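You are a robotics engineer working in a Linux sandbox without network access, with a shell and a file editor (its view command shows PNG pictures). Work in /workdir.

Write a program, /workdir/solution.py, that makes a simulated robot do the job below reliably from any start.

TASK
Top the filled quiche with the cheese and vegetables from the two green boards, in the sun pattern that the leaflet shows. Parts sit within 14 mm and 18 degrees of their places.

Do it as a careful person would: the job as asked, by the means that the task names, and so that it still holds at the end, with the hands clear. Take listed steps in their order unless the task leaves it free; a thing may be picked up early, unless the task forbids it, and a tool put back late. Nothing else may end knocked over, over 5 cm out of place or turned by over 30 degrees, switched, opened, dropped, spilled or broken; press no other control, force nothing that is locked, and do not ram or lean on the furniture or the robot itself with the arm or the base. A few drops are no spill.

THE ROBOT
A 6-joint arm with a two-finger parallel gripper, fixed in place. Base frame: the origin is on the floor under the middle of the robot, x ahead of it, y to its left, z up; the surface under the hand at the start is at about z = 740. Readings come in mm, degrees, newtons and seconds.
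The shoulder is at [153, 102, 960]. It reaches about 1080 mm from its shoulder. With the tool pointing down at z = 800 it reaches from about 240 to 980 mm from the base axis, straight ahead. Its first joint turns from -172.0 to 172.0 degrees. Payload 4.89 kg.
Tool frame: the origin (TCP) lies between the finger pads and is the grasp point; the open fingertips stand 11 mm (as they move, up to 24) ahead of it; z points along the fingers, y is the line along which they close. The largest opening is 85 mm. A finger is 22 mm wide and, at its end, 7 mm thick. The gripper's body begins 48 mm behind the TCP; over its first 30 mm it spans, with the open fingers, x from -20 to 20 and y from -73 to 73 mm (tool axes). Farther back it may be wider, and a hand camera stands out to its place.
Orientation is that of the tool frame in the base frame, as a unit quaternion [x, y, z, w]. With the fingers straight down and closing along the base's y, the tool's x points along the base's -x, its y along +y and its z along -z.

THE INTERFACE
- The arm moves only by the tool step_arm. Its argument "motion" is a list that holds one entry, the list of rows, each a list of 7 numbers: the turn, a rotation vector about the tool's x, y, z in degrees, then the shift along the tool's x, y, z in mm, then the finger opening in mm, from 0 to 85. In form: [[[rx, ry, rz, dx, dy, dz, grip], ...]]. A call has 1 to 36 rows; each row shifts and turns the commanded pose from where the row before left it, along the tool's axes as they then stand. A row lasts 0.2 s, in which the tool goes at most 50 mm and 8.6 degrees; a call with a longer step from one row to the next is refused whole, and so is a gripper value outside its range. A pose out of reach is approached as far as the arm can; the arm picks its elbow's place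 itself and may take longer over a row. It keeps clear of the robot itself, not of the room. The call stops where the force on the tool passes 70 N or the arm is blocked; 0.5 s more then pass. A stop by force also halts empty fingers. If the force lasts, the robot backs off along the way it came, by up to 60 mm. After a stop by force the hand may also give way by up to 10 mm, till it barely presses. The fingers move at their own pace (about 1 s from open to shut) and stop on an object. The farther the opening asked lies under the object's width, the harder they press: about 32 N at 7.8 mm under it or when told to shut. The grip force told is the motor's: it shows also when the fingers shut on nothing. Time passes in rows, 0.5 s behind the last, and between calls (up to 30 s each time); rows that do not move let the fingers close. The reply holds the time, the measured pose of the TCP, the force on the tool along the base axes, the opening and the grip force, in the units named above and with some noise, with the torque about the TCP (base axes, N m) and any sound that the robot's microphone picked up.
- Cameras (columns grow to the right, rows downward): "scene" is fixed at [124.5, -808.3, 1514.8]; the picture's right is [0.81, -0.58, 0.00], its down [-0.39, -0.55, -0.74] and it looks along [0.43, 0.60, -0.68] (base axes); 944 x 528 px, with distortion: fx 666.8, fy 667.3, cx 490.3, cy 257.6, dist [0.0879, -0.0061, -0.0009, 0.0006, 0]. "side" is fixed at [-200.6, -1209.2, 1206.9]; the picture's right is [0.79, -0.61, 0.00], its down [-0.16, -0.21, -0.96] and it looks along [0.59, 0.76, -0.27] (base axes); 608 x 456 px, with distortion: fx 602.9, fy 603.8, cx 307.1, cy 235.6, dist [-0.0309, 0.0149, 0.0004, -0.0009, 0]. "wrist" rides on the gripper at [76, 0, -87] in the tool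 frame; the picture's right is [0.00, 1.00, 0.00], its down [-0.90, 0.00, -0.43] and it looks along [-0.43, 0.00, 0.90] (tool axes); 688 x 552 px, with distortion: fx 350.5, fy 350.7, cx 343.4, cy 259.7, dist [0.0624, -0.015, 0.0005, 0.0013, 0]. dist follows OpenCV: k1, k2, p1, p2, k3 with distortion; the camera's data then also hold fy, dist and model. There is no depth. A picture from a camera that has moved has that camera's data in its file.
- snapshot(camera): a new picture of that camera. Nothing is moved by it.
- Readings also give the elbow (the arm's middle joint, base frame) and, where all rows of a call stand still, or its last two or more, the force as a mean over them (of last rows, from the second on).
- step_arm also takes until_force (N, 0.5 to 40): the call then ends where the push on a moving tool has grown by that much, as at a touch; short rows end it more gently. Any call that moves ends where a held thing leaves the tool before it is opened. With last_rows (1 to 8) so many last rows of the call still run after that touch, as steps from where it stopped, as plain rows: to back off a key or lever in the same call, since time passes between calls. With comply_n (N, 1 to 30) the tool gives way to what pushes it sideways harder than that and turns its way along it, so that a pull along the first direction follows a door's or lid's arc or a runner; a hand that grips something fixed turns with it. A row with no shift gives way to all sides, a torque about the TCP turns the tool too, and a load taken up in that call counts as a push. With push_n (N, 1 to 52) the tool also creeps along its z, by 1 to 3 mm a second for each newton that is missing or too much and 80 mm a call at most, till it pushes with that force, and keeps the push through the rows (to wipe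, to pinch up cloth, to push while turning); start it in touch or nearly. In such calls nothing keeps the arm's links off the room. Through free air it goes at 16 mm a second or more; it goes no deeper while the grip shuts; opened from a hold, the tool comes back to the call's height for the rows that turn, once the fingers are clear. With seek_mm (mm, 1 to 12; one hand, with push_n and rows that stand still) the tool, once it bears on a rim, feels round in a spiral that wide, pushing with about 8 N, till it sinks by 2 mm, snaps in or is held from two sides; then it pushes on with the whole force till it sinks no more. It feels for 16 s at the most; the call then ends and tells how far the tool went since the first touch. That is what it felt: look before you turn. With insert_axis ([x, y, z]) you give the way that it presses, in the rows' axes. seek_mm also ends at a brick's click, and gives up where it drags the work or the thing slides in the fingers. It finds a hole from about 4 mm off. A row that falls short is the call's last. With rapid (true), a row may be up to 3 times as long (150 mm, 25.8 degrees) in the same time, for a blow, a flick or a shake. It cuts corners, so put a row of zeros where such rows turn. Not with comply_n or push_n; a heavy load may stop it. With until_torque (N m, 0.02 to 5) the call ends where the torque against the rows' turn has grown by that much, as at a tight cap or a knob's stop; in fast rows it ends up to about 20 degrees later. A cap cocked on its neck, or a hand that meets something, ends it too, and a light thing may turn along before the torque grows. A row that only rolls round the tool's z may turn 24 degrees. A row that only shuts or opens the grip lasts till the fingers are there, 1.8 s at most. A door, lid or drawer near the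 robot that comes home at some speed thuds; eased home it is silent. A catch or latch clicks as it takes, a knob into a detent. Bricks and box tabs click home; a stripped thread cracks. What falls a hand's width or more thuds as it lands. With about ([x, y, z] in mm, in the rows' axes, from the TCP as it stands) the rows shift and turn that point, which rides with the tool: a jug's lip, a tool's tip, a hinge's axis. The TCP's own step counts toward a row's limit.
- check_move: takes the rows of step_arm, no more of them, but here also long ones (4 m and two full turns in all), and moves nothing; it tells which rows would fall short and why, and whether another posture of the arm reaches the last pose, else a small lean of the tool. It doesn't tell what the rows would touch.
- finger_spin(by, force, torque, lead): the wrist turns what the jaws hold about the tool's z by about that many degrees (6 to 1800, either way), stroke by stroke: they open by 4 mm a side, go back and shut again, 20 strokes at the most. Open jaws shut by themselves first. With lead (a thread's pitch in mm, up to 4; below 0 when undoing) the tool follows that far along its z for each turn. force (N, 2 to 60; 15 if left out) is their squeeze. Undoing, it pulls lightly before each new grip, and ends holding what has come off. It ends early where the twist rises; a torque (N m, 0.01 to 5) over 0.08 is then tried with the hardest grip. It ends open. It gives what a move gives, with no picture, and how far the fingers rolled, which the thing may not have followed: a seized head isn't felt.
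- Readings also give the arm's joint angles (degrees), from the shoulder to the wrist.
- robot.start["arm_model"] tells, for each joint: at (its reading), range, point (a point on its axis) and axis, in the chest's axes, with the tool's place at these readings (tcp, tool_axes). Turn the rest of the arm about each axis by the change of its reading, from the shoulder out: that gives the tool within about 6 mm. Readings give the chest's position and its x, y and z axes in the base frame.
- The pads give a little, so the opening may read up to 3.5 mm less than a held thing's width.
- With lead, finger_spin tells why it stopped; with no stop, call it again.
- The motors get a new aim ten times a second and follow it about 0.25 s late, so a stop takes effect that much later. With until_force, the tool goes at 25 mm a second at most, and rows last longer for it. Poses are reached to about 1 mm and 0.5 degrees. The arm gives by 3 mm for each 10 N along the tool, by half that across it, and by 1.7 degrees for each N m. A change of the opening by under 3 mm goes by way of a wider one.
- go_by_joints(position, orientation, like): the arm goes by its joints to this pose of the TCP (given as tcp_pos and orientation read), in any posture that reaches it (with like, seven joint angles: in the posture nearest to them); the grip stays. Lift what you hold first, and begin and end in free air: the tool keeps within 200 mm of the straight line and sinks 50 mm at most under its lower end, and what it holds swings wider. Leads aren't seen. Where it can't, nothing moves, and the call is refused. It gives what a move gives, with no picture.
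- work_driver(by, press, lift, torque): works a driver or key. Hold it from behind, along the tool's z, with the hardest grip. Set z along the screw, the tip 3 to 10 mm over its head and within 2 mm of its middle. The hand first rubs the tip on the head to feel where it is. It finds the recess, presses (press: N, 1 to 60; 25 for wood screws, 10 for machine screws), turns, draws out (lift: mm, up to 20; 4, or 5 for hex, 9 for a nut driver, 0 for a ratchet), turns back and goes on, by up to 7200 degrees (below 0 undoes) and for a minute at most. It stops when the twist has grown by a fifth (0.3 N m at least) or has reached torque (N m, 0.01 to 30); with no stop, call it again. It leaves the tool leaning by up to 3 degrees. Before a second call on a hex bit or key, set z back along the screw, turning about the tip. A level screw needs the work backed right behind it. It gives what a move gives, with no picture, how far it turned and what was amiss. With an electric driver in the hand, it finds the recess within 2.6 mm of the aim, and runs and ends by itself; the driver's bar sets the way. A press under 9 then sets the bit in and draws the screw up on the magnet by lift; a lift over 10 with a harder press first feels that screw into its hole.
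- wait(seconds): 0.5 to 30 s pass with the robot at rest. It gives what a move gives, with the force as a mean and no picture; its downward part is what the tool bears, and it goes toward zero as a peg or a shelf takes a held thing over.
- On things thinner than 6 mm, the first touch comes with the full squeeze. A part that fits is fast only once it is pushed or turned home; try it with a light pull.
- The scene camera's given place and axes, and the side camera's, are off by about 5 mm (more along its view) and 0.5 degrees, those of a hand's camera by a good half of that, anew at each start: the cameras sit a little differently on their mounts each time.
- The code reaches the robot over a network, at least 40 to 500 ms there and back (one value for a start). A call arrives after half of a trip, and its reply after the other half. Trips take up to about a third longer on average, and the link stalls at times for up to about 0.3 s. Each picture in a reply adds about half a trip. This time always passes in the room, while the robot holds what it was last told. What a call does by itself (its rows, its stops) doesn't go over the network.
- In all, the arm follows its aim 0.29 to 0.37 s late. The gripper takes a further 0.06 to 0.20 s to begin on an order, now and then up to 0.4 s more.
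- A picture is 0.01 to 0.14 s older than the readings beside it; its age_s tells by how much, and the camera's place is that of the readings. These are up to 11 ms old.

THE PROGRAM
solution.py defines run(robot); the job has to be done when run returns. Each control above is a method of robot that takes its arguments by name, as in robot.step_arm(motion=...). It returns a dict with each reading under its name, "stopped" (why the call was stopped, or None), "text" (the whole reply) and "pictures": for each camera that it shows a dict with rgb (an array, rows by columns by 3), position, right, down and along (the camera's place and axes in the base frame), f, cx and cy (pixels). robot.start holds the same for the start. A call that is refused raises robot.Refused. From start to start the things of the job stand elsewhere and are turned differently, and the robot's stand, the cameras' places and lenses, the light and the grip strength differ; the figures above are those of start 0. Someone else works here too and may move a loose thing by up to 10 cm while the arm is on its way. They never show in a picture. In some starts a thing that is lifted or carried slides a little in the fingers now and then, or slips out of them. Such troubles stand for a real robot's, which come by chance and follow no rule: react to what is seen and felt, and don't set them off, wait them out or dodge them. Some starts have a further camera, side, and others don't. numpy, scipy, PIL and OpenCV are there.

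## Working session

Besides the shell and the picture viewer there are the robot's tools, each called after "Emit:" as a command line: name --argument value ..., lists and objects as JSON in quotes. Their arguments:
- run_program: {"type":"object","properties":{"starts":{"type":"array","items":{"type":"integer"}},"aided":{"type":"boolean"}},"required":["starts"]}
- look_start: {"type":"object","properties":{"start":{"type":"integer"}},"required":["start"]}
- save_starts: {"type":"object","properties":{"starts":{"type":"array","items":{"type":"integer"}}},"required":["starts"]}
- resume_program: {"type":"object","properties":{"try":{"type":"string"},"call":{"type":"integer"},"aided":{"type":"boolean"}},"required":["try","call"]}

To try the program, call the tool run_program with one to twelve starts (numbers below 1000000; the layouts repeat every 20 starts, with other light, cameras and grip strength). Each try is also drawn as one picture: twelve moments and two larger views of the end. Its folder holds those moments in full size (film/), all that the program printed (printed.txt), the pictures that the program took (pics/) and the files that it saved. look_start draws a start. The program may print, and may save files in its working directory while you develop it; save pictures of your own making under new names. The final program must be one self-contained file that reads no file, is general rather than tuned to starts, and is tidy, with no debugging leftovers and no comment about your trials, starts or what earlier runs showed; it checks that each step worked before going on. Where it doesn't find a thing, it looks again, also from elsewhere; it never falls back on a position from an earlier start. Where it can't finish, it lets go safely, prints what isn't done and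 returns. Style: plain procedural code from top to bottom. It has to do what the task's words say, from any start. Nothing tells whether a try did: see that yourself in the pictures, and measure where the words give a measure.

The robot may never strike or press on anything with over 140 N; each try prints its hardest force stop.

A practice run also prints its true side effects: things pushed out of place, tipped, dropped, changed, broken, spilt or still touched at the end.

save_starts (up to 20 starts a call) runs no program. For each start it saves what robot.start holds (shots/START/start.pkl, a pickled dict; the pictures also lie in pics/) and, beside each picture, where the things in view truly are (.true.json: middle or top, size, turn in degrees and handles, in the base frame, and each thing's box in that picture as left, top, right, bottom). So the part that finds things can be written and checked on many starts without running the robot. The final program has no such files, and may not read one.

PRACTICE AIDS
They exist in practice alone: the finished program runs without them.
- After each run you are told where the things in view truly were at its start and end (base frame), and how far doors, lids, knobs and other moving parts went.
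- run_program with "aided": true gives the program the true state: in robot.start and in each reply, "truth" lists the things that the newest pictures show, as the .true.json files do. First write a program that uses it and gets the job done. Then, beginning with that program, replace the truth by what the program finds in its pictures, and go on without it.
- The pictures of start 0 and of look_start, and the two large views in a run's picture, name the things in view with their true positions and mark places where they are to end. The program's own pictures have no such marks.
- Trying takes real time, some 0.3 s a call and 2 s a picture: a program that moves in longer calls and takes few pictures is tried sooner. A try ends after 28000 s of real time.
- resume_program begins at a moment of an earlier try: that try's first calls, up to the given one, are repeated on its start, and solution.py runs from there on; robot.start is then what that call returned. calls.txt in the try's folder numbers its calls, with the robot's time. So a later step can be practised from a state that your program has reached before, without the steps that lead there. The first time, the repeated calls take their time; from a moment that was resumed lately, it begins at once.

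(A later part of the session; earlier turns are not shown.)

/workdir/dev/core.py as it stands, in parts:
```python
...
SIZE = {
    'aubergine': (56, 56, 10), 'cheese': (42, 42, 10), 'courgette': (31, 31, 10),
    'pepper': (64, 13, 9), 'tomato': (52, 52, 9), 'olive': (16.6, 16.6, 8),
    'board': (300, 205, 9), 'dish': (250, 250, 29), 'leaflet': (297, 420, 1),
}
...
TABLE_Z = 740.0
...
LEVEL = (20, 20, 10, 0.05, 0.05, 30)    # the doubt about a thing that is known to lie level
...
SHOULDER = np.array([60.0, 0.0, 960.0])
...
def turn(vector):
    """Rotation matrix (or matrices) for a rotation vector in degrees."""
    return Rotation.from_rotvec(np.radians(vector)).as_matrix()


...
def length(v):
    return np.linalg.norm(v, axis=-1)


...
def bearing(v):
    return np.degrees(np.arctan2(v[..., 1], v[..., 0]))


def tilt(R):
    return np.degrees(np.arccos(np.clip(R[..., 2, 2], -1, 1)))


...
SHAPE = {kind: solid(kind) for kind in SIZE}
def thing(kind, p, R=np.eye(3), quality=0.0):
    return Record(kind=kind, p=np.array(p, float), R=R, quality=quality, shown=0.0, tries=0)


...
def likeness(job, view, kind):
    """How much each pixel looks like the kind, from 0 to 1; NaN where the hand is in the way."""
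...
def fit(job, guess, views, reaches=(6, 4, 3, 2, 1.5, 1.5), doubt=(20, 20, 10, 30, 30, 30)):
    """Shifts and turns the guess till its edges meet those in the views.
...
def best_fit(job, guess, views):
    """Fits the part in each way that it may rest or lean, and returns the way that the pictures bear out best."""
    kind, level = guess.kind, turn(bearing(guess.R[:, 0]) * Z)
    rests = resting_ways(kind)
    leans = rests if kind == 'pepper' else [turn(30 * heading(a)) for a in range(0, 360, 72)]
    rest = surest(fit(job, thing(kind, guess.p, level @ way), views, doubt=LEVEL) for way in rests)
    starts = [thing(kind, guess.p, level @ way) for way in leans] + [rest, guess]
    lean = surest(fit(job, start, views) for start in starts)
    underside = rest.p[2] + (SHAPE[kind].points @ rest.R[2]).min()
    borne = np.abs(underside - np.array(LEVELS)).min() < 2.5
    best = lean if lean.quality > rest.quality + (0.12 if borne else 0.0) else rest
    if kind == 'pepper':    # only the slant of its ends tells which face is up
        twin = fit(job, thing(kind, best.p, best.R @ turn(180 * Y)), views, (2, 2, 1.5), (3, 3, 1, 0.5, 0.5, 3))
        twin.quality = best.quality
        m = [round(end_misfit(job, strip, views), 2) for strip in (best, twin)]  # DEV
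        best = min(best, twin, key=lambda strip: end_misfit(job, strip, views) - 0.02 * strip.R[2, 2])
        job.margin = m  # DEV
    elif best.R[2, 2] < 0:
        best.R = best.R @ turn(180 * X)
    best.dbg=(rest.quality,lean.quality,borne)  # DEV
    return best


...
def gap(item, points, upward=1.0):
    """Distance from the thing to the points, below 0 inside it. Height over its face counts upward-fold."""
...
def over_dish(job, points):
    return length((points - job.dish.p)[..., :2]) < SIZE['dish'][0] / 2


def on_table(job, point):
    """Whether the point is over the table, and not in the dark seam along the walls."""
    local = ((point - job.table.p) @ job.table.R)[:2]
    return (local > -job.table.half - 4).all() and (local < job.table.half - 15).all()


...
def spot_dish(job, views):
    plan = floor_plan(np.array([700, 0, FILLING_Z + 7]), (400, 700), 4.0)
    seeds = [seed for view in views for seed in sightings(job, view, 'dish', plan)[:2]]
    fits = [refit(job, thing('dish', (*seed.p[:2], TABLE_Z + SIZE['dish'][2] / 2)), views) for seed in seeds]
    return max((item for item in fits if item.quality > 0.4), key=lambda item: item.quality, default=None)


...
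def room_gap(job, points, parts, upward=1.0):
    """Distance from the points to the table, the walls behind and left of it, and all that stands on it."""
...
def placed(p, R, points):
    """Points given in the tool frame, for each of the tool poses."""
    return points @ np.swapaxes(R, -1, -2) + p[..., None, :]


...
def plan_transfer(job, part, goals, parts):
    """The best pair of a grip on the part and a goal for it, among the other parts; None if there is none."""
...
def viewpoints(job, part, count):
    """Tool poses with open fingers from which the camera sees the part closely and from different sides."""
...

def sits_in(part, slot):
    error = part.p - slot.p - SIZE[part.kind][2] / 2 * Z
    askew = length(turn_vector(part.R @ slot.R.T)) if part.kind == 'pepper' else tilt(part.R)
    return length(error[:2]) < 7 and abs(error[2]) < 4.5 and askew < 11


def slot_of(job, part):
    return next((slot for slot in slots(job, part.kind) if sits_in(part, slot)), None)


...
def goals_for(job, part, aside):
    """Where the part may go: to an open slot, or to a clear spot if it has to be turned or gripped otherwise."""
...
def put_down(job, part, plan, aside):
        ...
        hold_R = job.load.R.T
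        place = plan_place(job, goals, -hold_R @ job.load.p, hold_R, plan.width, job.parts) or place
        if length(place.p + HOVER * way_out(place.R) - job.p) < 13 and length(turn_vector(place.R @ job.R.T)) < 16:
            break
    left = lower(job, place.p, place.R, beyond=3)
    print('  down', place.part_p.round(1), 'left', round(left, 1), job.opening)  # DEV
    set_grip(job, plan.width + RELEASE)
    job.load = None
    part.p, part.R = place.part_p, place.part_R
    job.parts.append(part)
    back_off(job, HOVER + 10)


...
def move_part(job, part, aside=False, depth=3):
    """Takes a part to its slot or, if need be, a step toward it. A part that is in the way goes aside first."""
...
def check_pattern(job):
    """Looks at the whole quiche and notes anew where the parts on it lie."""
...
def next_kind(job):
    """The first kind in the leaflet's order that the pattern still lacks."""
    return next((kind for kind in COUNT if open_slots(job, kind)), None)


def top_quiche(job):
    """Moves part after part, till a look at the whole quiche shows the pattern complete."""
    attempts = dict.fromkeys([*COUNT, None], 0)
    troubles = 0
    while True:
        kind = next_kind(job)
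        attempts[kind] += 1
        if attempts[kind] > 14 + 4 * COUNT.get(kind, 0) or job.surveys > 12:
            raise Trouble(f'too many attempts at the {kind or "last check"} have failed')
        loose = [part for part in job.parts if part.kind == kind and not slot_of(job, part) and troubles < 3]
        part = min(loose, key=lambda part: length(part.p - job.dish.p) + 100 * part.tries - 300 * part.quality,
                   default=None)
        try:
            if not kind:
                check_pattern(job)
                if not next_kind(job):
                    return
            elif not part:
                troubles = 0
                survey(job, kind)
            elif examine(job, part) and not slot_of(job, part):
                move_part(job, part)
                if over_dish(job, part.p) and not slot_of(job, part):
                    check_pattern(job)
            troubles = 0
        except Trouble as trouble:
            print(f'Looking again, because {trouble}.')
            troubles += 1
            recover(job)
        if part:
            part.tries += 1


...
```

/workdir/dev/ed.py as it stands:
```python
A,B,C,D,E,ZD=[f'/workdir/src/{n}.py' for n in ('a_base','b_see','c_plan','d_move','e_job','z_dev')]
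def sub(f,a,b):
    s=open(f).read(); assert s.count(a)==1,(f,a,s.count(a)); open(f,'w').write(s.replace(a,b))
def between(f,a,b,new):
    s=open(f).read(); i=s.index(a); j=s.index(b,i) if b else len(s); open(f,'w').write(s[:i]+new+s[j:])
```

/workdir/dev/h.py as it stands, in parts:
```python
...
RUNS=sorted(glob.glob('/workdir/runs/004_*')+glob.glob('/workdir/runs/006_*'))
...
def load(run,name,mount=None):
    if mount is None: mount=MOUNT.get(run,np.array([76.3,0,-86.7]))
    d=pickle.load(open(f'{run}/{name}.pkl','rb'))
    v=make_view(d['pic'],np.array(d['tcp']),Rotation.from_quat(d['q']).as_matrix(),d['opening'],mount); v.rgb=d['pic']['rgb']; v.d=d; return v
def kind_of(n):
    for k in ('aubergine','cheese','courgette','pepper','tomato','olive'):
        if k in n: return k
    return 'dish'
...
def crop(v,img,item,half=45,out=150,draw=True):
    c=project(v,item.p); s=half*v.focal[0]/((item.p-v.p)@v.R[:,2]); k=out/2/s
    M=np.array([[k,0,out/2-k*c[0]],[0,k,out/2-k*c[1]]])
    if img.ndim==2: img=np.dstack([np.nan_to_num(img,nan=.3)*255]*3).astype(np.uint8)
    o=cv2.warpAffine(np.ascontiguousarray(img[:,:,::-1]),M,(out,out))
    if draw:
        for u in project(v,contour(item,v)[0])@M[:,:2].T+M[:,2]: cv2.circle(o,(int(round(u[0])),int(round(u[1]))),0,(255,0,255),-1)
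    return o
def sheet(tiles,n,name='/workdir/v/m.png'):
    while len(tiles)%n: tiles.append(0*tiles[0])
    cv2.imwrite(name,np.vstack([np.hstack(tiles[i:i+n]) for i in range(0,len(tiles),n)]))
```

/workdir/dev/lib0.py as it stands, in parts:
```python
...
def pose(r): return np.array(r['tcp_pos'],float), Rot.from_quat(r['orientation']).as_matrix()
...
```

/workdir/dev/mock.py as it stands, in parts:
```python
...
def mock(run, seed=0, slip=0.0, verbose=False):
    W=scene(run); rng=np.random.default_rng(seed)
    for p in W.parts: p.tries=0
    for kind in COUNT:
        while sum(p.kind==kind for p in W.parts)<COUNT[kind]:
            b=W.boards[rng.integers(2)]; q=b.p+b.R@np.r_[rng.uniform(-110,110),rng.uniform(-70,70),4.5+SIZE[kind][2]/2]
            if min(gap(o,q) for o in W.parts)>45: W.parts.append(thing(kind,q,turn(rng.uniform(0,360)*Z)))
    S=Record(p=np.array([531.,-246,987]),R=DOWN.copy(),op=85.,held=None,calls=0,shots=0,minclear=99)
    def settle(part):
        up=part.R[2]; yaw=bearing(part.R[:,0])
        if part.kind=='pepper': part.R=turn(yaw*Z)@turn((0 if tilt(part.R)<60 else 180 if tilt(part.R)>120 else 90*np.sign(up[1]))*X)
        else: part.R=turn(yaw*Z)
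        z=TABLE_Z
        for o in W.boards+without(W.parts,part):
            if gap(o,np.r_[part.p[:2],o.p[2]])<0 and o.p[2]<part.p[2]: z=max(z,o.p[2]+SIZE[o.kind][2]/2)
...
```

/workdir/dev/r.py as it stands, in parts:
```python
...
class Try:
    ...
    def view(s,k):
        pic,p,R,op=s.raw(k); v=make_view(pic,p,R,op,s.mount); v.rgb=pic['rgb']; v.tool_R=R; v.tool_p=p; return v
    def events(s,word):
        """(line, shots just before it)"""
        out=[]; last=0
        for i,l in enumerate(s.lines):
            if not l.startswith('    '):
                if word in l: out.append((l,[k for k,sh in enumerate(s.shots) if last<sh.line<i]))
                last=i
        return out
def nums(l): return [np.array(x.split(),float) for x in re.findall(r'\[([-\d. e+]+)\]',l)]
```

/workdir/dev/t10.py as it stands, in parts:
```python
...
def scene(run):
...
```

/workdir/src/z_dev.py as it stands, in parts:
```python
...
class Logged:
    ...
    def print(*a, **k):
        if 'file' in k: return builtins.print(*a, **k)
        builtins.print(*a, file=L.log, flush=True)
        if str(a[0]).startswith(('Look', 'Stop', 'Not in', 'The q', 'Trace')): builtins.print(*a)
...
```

View /workdir/v/m.png

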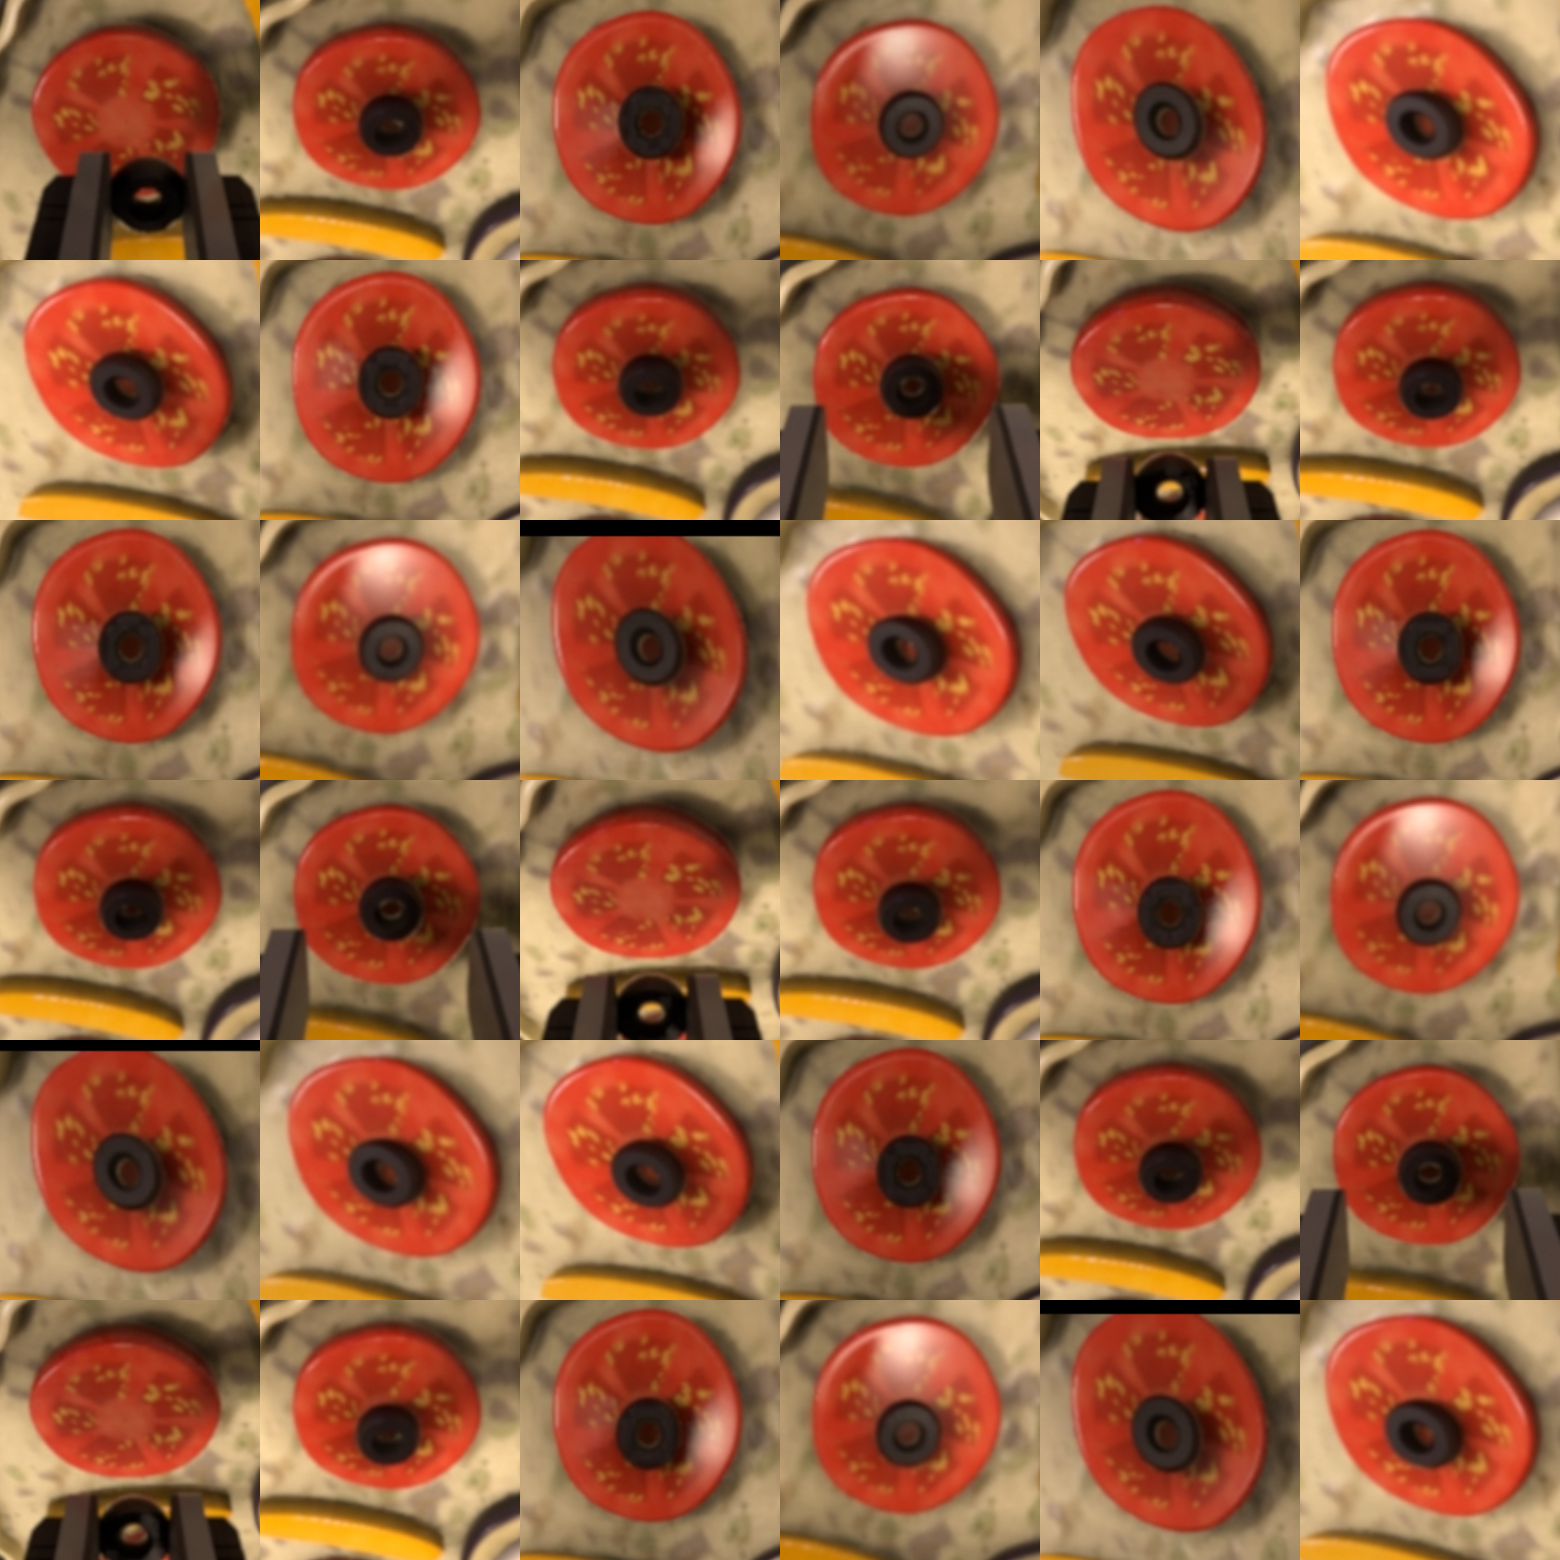

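```bash
cd /workdir/dev; cat > t28.py <<'E'
from r import *
for name in sys.argv[2:]:
  T=Try(name); T.job.dish=spot_dish(T.job,[T.view(3)])
  for l,ks in T.events('examine'):
    kind=l.split()[1]
    if kind not in sys.argv[1].split(',') or not over_dish(T.job,nums(l)[1]): continue
    V=[T.view(k) for k in ks[-3:]]; g=thing(kind,nums(l)[0])
    f=best_fit(T.job,g,V); r=fit(T.job,g,V,doubt=LEVEL)
    print(name[-2:],kind,len(V),f.p.round(1),tilt(f.R).round(),np.round(f.dbg,2),'rest z',r.p[2].round(1))
E
python t28.py olive 016_start52 | head -14; python t28.py courgette,cheese,aubergine 016_start5{0,1,2,3,4,7,9}
```

```text
52 olive 2 [735.2  66.9 774.8] 0.0 [0.79 0.88 1.  ] rest z 774.8
52 olive 2 [646.5 -50.7 776.1] 27.0 [0.75 0.81 0.  ] rest z 773.9
52 olive 3 [646.6 -51.  776.4] 28.0 [0.67 0.82 1.  ] rest z 775.0
52 olive 2 [647.8 -50.8 775.7] 26.0 [0.77 0.87 0.  ] rest z 773.5
52 olive 3 [647.8 -51.1 776.4] 28.0 [0.71 0.87 1.  ] rest z 774.5
52 olive 2 [649.  -51.3 775.6] 27.0 [0.74 0.84 0.  ] rest z 773.4
52 olive 3 [648.8 -51.3 776.4] 29.0 [0.68 0.82 1.  ] rest z 774.7
52 olive 2 [649.2 -51.7 776.1] 26.0 [0.72 0.82 0.  ] rest z 773.8
52 olive 2 [647.8  40.8 774.1] 0.0 [0.76 0.86 1.  ] rest z 774.1
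52 olive 3 [647.6  40.4 775. ] 0.0 [0.71 0.82 1.  ] rest z 775.0
52 olive 2 [733.8 -79.9 774.2] 0.0 [0.81 0.89 1.  ] rest z 774.2
52 olive 2 [787.4  -4.9 774.5] 0.0 [0.81 0.91 1.  ] rest z 774.5
50 aubergine 2 [6.214e+02 4.000e-01 7.676e+02] 0.0 [0.72 0.82 1.  ] rest z 767.6
50 cheese 2 [ 6.257e+02 -3.000e-01  7.787e+02] 0.0 [0.61 0.62 1.  ] rest z 778.7
50 courgette 2 [ 6.238e+02 -2.000e-01  7.868e+02] 5.0 [0.74 0.89 1.  ] rest z 786.2
51 aubergine 2 [ 676.1 -151.1  766. ] 0.0 [0.7  0.77 1.  ] rest z 766.0
51 cheese 2 [ 676.8 -149.4  777.5] 0.0 [0.57 0.57 1.  ] rest z 777.5
51 courgette 2 [ 676.7 -148.5  786.9] 14.0 [0.54 0.72 0.  ] rest z 784.7
51 courgette 3 [ 677.1 -149.4  785.6] 0.0 [0.48 0.57 1.  ] rest z 785.6
52 aubergine 2 [710.3  -5.2 766.4] 0.0 [0.74 0.82 1.  ] rest z 766.4
52 cheese 2 [711.4  -4.5 778.4] 0.0 [0.61 0.6  1.  ] rest z 778.4
52 courgette 2 [710.1  -5.1 785.4] 10.0 [0.5  0.67 0.  ] rest z 784.9
53 aubergine 2 [772.   14.6 766.2] 0.0 [0.83 0.9  1.  ] rest z 766.2
53 cheese 2 [772.9  15.2 778.2] 0.0 [0.61 0.64 1.  ] rest z 778.2
53 courgette 2 [772.6  15.2 786.4] 8.0 [0.55 0.74 1.  ] rest z 785.4
54 aubergine 2 [768.4 -36.5 766.7] 0.0 [0.79 0.83 1.  ] rest z 766.7
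54 cheese 2 [767.6 -34.1 777.6] 0.0 [0.65 0.67 1.  ] rest z 777.6
54 courgette 2 [766.6 -34.6 785.8] 8.0 [0.47 0.66 1.  ] rest z 786.6
57 aubergine 2 [676.2 -57.6 766.6] 0.0 [0.82 0.88 1.  ] rest z 766.6
57 cheese 2 [675.9 -56.4 778.3] 0.0 [0.63 0.62 1.  ] rest z 778.3
57 courgette 2 [676.  -56.8 786.8] 8.0 [0.66 0.8  1.  ] rest z 785.5
59 aubergine 2 [750.7 -84.6 766.7] 0.0 [0.69 0.74 1.  ] rest z 766.7
59 cheese 2 [753.5 -83.5 777.8] 0.0 [0.59 0.58 1.  ] rest z 777.8
59 courgette 2 [749.3 -84.  785.5] 0.0 [0.55 0.64 1.  ] rest z 785.5
```

```bash
cd /workdir/dev; cat > t29.py <<'E'
from r import *
tiles=[]
for name in sys.argv[2:]:
  T=Try(name); T.job.dish=spot_dish(T.job,[T.view(3)])
  for l,ks in T.events('examine')[:9]:
    kind=l.split()[1]
    if kind not in sys.argv[1].split(',') or not over_dish(T.job,nums(l)[1]): continue
    V=[T.view(k) for k in ks[-2:]]; g=thing(kind,nums(l)[0])
    r=fit(T.job,g,V,doubt=LEVEL)
    for v in V: tiles+=[crop(v,v.rgb,r,30,300),crop(v,likeness(T.job,v,kind),r,30,300)]
    break
sheet(tiles,4)
E
python t29.py courgette 016_start5{1,2,4}
```

```text
(no output)
```

View /workdir/v/m.png

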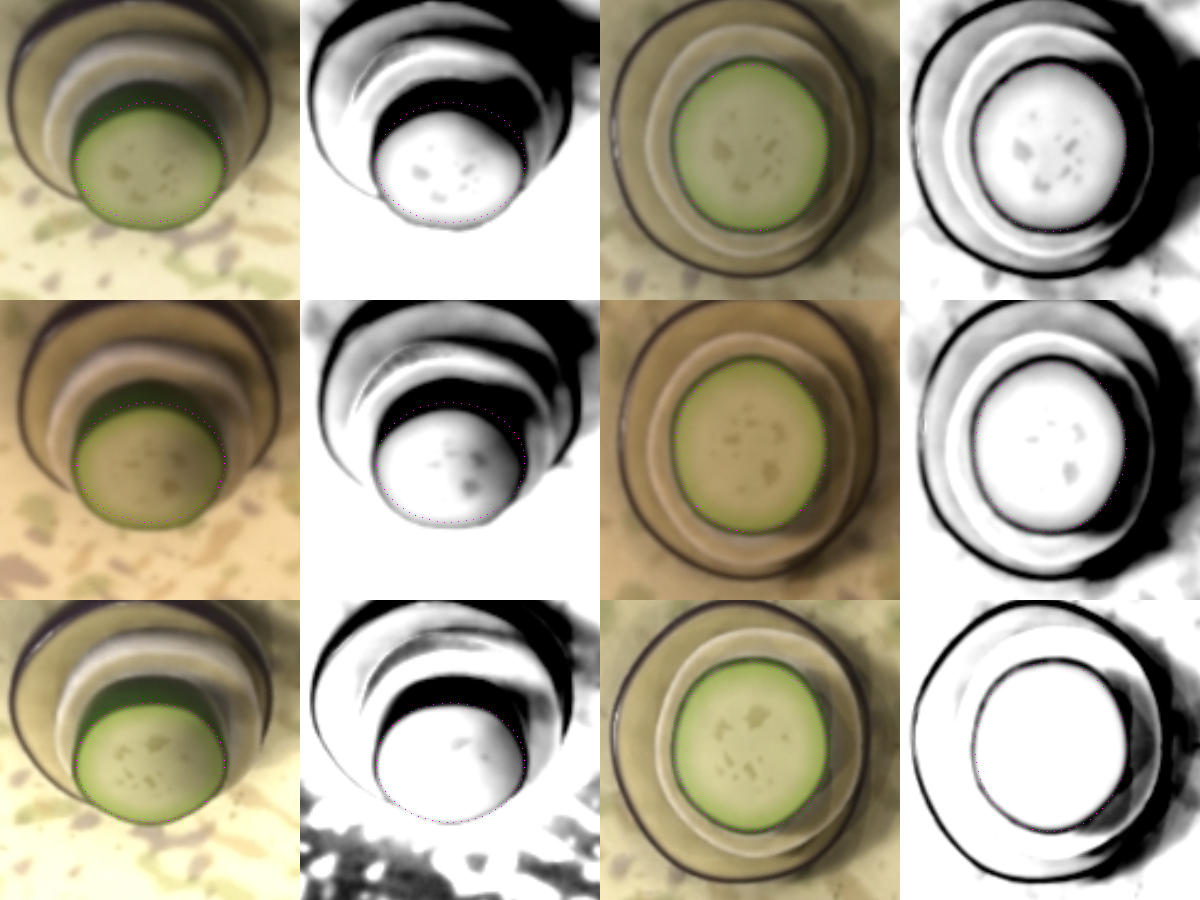

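```bash
cd /workdir/dev; cat > p9.py <<'E'
from ed import *
sub(B,'''    best = lean if lean.quality > rest.quality + (0.12 if borne else 0.0) else rest
''','''    best = lean if lean.quality > rest.quality + (0.12 if borne else 0.0) else rest
    if kind not in ('pepper', 'tomato') and slot_of(job, rest) and length(best.p - rest.p) < 4:
        best = thing(kind, rest.p, rest.R, best.quality)    # in its slot it has nothing to lean on
''')
sub(E,'''def sits_in(part, slot):
''','''def sits_in(part, slot):
    """Whether the part has been seen to lie in the slot, with half the error to spare that the task allows."""
''')
sub(E,"    return length(error[:2]) < 7 and","    return part.quality > 0 and length(error[:2]) < 7 and")
sub(E,"    part.p, part.R = place.part_p, place.part_R\n","    part.p, part.R, part.quality = place.part_p, place.part_R, 0.0\n")
sub(E,'''        part = min(loose, key=lambda part: length(part.p - job.dish.p) + 100 * part.tries - 300 * part.quality,
                   default=None)
''','''        part = min(loose, key=lambda part: precedence(job, part), default=None)
''')
sub(E,'''def top_quiche(job):''','''def precedence(job, part):
    """Lowest for a part that has not been seen since it left the hand, then for near, sure and untried ones."""
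    return 100 * part.tries + (length(part.p - job.dish.p) - 300 * part.quality if part.quality else -300)


def top_quiche(job):''')
sub(E,'''                move_part(job, part)
                if over_dish(job, part.p) and not slot_of(job, part):
                    check_pattern(job)
''','''                if over_dish(job, part.p):    # what brought it there may have upset others too
                    check_pattern(job)
                if next_kind(job) == kind and any(other is part for other in job.parts):
                    move_part(job, part)
''')
sub(A,'''    return Record(kind=kind, p=np.array(p, float)''','''    """A thing at a pose. Its quality tells how well pictures bear that pose out; 0 means that none does."""
    return Record(kind=kind, p=np.array(p, float)''')
E
python p9.py; sed -i 's/for p in W.parts: p.tries=0/for p in W.parts: p.tries=0; p.quality=1/; s/W.parts.append(thing(kind,q,turn(rng.uniform(0,360)\*Z)))/W.parts.append(thing(kind,q,turn(rng.uniform(0,360)*Z),1))/' mock.py; python h.py; (MOVE=0.02 python mock.py 0.006 18 28 30 & MOVE=0.02 python mock.py 0.006 27 20 31; wait) | cut -c1-100,400-800;  python t28.py olive 016_start52 | head -4; python t28.py courgette 016_start51
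```

```text
TRUE missing 0 _start18 calls 384 shots 166 moves 22 cpu 28 ['Looking again, because the tomato slip
TRUE missing 6 _start28 calls 358 shots 213 moves 12 cpu 20 ['The mover moved tomato at 16', 'The moot be gripped where it lies.', 'Looking again, because the tomato cannot be gripped where it lies.', 'Looking again, because the tomato cannot be gripped where it lies.', 'The mover moved olive at 248', 'Looking again, because the tomato cannot be gripped where it lies.', 'Looking again, because the tomato cannot be gripped where it lies.', 'Looking again, because the tomato cannot be gripped where
  left [('tomato', [155.0, 190.0, -10.0], 3, 0, [('board', 0)])] [694.   3. 755.]
TRUE missing 0 _start30 calls 319 shots 138 moves 18 cpu 25 ['The mover moved dish at 170', 'The qui
TRUE missing 0 _start20 calls 326 shots 145 moves 18 cpu 25 ['The mover moved dish at 85', 'The move
TRUE missing 0 _start27 calls 347 shots 154 moves 19 cpu 26 ['The mover moved olive at 56', 'The mov
TRUE missing 0 _start31 calls 322 shots 140 moves 18 cpu 26 ['The mover moved tomato at 21', 'The qu
52 olive 2 [735.2  66.9 774.8] 0.0 [0.79 0.88 1.  ] rest z 774.8
52 olive 2 [646.7 -50.9 773.9] 0.0 [0.75 0.81 0.  ] rest z 773.9
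52 olive 3 [646.7 -51.1 775. ] 0.0 [0.67 0.82 1.  ] rest z 775.0
52 olive 2 [648.  -50.9 773.5] 0.0 [0.77 0.87 0.  ] rest z 773.5
51 courgette 2 [ 677.3 -149.3  784.7] 0.0 [0.54 0.72 0.  ] rest z 784.7
51 courgette 3 [ 677.1 -149.4  785.6] 0.0 [0.48 0.57 1.  ] rest z 785.6
```

```bash
cd /workdir/dev; cat > t30.py <<'E'
from t10 import *
P=[]
for s in range(20):
    T={}
    for f in glob.glob(f'/workdir/shots/{s}/pics/*.true.json'):
        for t in json.load(open(f))['things']: T[(t['name'],tuple(t['centre']))]=t
    q=[t for t in T.values() if 'quiche' in t['name']][0]['centre']
    P+=[(s,kind_of(t['name']),np.array(t['centre']),np.array(t['centre'])-q,t['tilt']) for t in T.values() if 'quiche' not in t['name']]
r=np.array([length((p[2]-SHOULDER)[:2]) for p in P])
print(len(P),[(P[k][0],P[k][1][:3],P[k][2].tolist(),round(r[k])) for k in np.argsort(-r)[:16]])
d=np.array([length(p[3][:2])-125 for p in P]); print([(P[k][0],P[k][1][:3],round(d[k]),P[k][4]) for k in np.argsort(d)[:16]])
im=np.full((700,1300,3),255,np.uint8); col=dict(pepper=(0,200,220),tomato=(0,0,255),olive=(0,0,0),cheese=(200,200,200),courgette=(0,160,0),aubergine=(160,0,160))
for s,k,p,q,t in P: cv2.circle(im,(int(650-q[1]),int(400-q[0])),4,col[k],-1)
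cv2.circle(im,(650,400),125,(0,0,0),1); cv2.imwrite('/workdir/v/m.png',im)
E
python t30.py
```

```text
300 [(7, 'pep', [1023.0, -427.0, 744.0], 1053), (15, 'tom', [991.0, 473.0, 744.0], 1044), (8, 'pep', [900.0, -588.0, 744.0], 1025), (8, 'pep', [996.0, -382.0, 744.0], 1011), (6, 'che', [965.0, -448.0, 745.0], 1010), (4, 'cou', [1016.0, -305.0, 745.0], 1003), (15, 'pep', [1035.0, -214.0, 744.0], 998), (12, 'tom', [971.0, 407.0, 744.0], 998), (18, 'tom', [952.0, 441.0, 744.0], 995), (6, 'pep', [857.0, -574.0, 744.0], 982), (9, 'tom', [973.0, 360.0, 744.0], 981), (16, 'tom', [916.0, 469.0, 744.0], 976), (5, 'che', [969.0, -354.0, 745.0], 975), (19, 'pep', [908.0, -480.0, 744.0], 974), (7, 'pep', [844.0, -569.0, 744.0], 969), (1, 'oli', [853.0, -545.0, 744.0], 962)]
[(9, 'pep', 33, 0), (18, 'oli', 44, 45), (1, 'oli', 45, 0), (11, 'oli', 46, 48), (9, 'che', 46, 0), (10, 'oli', 49, 0), (3, 'pep', 49, 0), (14, 'pep', 49, 0), (15, 'tom', 50, 0), (11, 'che', 51, 0), (6, 'oli', 52, 0), (18, 'cou', 53, 32), (19, 'oli', 53, 0), (19, 'oli', 55, 90), (14, 'cou', 55, 31), (9, 'tom', 55, 0)]
```

View /workdir/v/m.png

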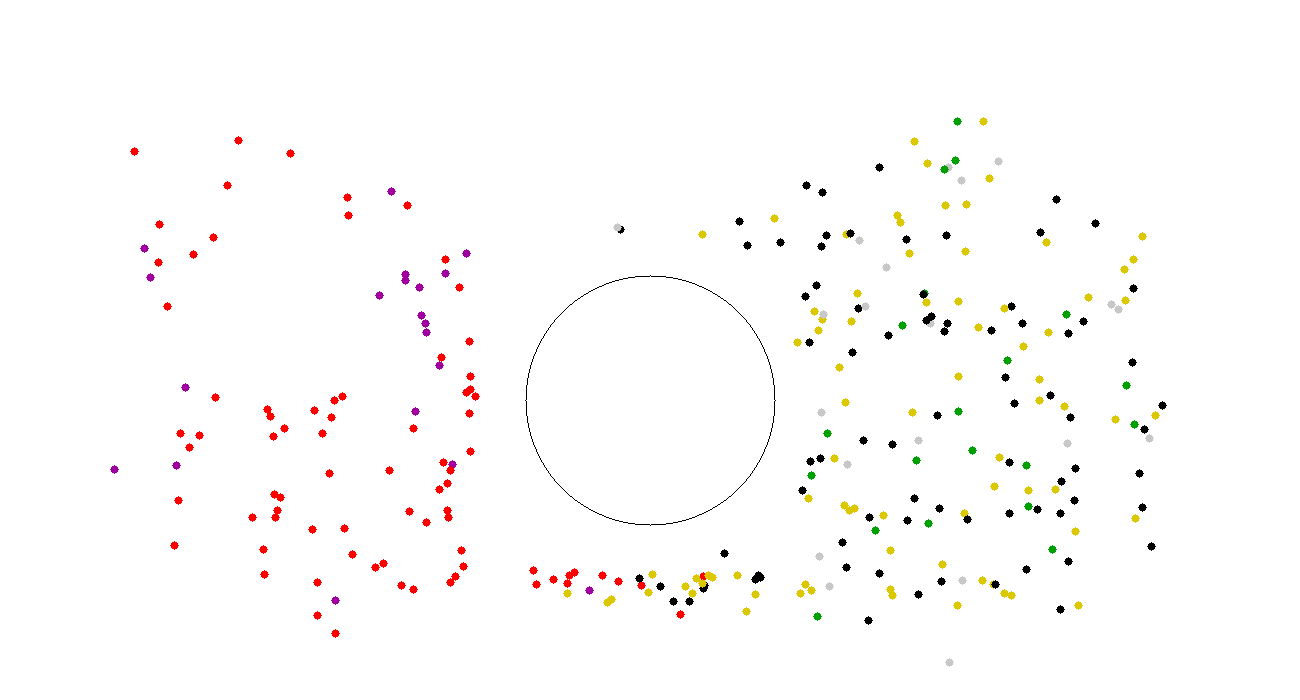

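```bash
cd /workdir/dev; cat > t31.py <<'E'
from t10 import *
import core
P=[]
for s in range(20):
    T={}
    for f in glob.glob(f'/workdir/shots/{s}/pics/*.true.json'):
        for t in json.load(open(f))['things']: T[(t['name'],tuple(t['centre']))]=t
    q=[t for t in T.values() if 'quiche' in t['name']][0]['centre']
    P+=[(kind_of(t['name']),np.array(t['centre'])-q) for t in T.values() if 'quiche' not in t['name']]
rng=np.random.default_rng(int(sys.argv[1])); J=[scene(r) for r in RUNS]; n=bad=0; t0=time.time()
while time.time()-t0<float(sys.argv[2]):
    job=J[rng.integers(len(J))]; kind,d=P[rng.integers(len(P))]; job.load=None
    p=job.dish.p+d+np.r_[rng.uniform(-35,35,2),0]; p[2]=TABLE_Z+SIZE[kind][2]/2
    part=thing(kind,p,turn(rng.uniform(0,360)*Z),1); pts=placed(p,part.R,SHAPE[kind].rim)
    if max(gap(b,p*(1,1,0)+745*Z) * -1 for b in job.boards)>0: part.p[2]+=9
    elif min(gap(b,pts).min() for b in job.boards)<0: continue
    if min(gap(o,pts).min() for o in (job.dish,job.leaflet))<2 or not on_table(job,p) or length((p-SHOULDER)[:2])>1075: continue
    n+=1
    job.parts=[part]
    near=min(gap(o,pts).min() for o in (job.dish,job.leaflet)+(tuple(job.boards) if part.p[2]<750 else ()))
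    if near>45 and length((p-SHOULDER)[:2])<900 and room_gap(job,p[None]+100*Z,[])[0]>95: continue
    plan=plan_transfer(job,part,goals_for(job,part,False),[])
    vp=viewpoints(job,part,3)
    if not plan or len(vp)<2:
        bad+=1; print(kind,p.round(),'r',length((p-SHOULDER)[:2]).round(),'rel yaw',round((bearing(part.R[:,0])-bearing(p-SHOULDER))%180),'views',len(vp),'plan',bool(plan),[(o.kind,round(gap(o,pts).min())) for o in [job.dish,job.leaflet]+job.boards if gap(o,pts).min()<(150 if o.kind=='leaflet' else 30)],'wall',round(job.table.p[1]+600-p[1]))
print(n,bad)
E
export OMP_NUM_THREADS=1; (python t31.py 1 400 > /tmp/a1 & python t31.py 2 400 > /tmp/a2; wait); sort /tmp/a1 /tmp/a2
```

```text
3801 5
3915 10
pepper [ 915. -369.  744.] r 931.0 rel yaw 2 views 3 plan False [('leaflet', 53)] wall 901
pepper [ 926. -355.  744.] r 936.0 rel yaw 18 views 3 plan False [('leaflet', 47)] wall 887
pepper [ 929. -619.  744.] r 1067.0 rel yaw 158 views 3 plan False [] wall 1149
pepper [ 933. -620.  744.] r 1070.0 rel yaw 124 views 3 plan False [] wall 1150
pepper [ 946. -605.  744.] r 1073.0 rel yaw 100 views 3 plan False [] wall 1135
pepper [1012. -339.  744.] r 1010.0 rel yaw 82 views 3 plan False [('leaflet', 25)] wall 869
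pepper [1013. -376.  744.] r 1025.0 rel yaw 65 views 3 plan False [('leaflet', 64)] wall 906
pepper [1013. -400.  744.] r 1034.0 rel yaw 141 views 3 plan False [('leaflet', 103)] wall 980
pepper [1024. -458.  744.] r 1067.0 rel yaw 118 views 3 plan False [('leaflet', 140)] wall 988
pepper [1024. -462.  744.] r 1069.0 rel yaw 73 views 3 plan False [('leaflet', 145)] wall 994
pepper [1030. -403.  744.] r 1050.0 rel yaw 131 views 3 plan False [('leaflet', 102)] wall 983
pepper [1036. -326.  744.] r 1029.0 rel yaw 26 views 3 plan False [('leaflet', 27)] wall 857
pepper [1037. -401.  744.] r 1056.0 rel yaw 154 views 3 plan False [('leaflet', 121)] wall 983
pepper [1059. -345.  744.] r 1057.0 rel yaw 71 views 3 plan False [('leaflet', 66)] wall 927
tomato [1070.  354.  744.] r 1070.0 rel yaw 1 views 3 plan False [] wall 226
```

```bash
cd /workdir; ls; ls src dev; wc -l src/*.py solution.py
```

```text
dev
pics
runs
shots
solution.py
src
start0
v
dev:
a.py
build.py
cal.py
cal2.py
core.py
crops.py
ed.py
fing.py
h.py
judge.py
leaf.py
lib0.py
lib1.py
mock.py
mount.pkl
ol.pkl
p1.py
p2.py
p3.py
p4.py
p5.py
p6.py
p7.py
p8.py
p9.py
r.py
res.py
shape.py
shape2.py
stats.py
t1.py
t10.py
t11.py
t12.py
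t13.py
t14.py
t15.py
t16.py
t17.py
t18.py
t19.py
t2.py
t20.py
t21.py
t22.py
t23.py
t24.py
t25.py
t26.py
t27.py
t28.py
t29.py
t3.py
t30.py
t31.py
t4.py
t5.py
t6.py
t7.py
t8.py
t9.py
truemount.pkl

src:
a_base.py
b_see.py
c_plan.py
d_move.py
e_job.py
z_dev.py
   136 src/a_base.py
   392 src/b_see.py
   234 src/c_plan.py
    67 src/d_move.py
   382 src/e_job.py
    41 src/z_dev.py
  1243 solution.py
  2495 total
```

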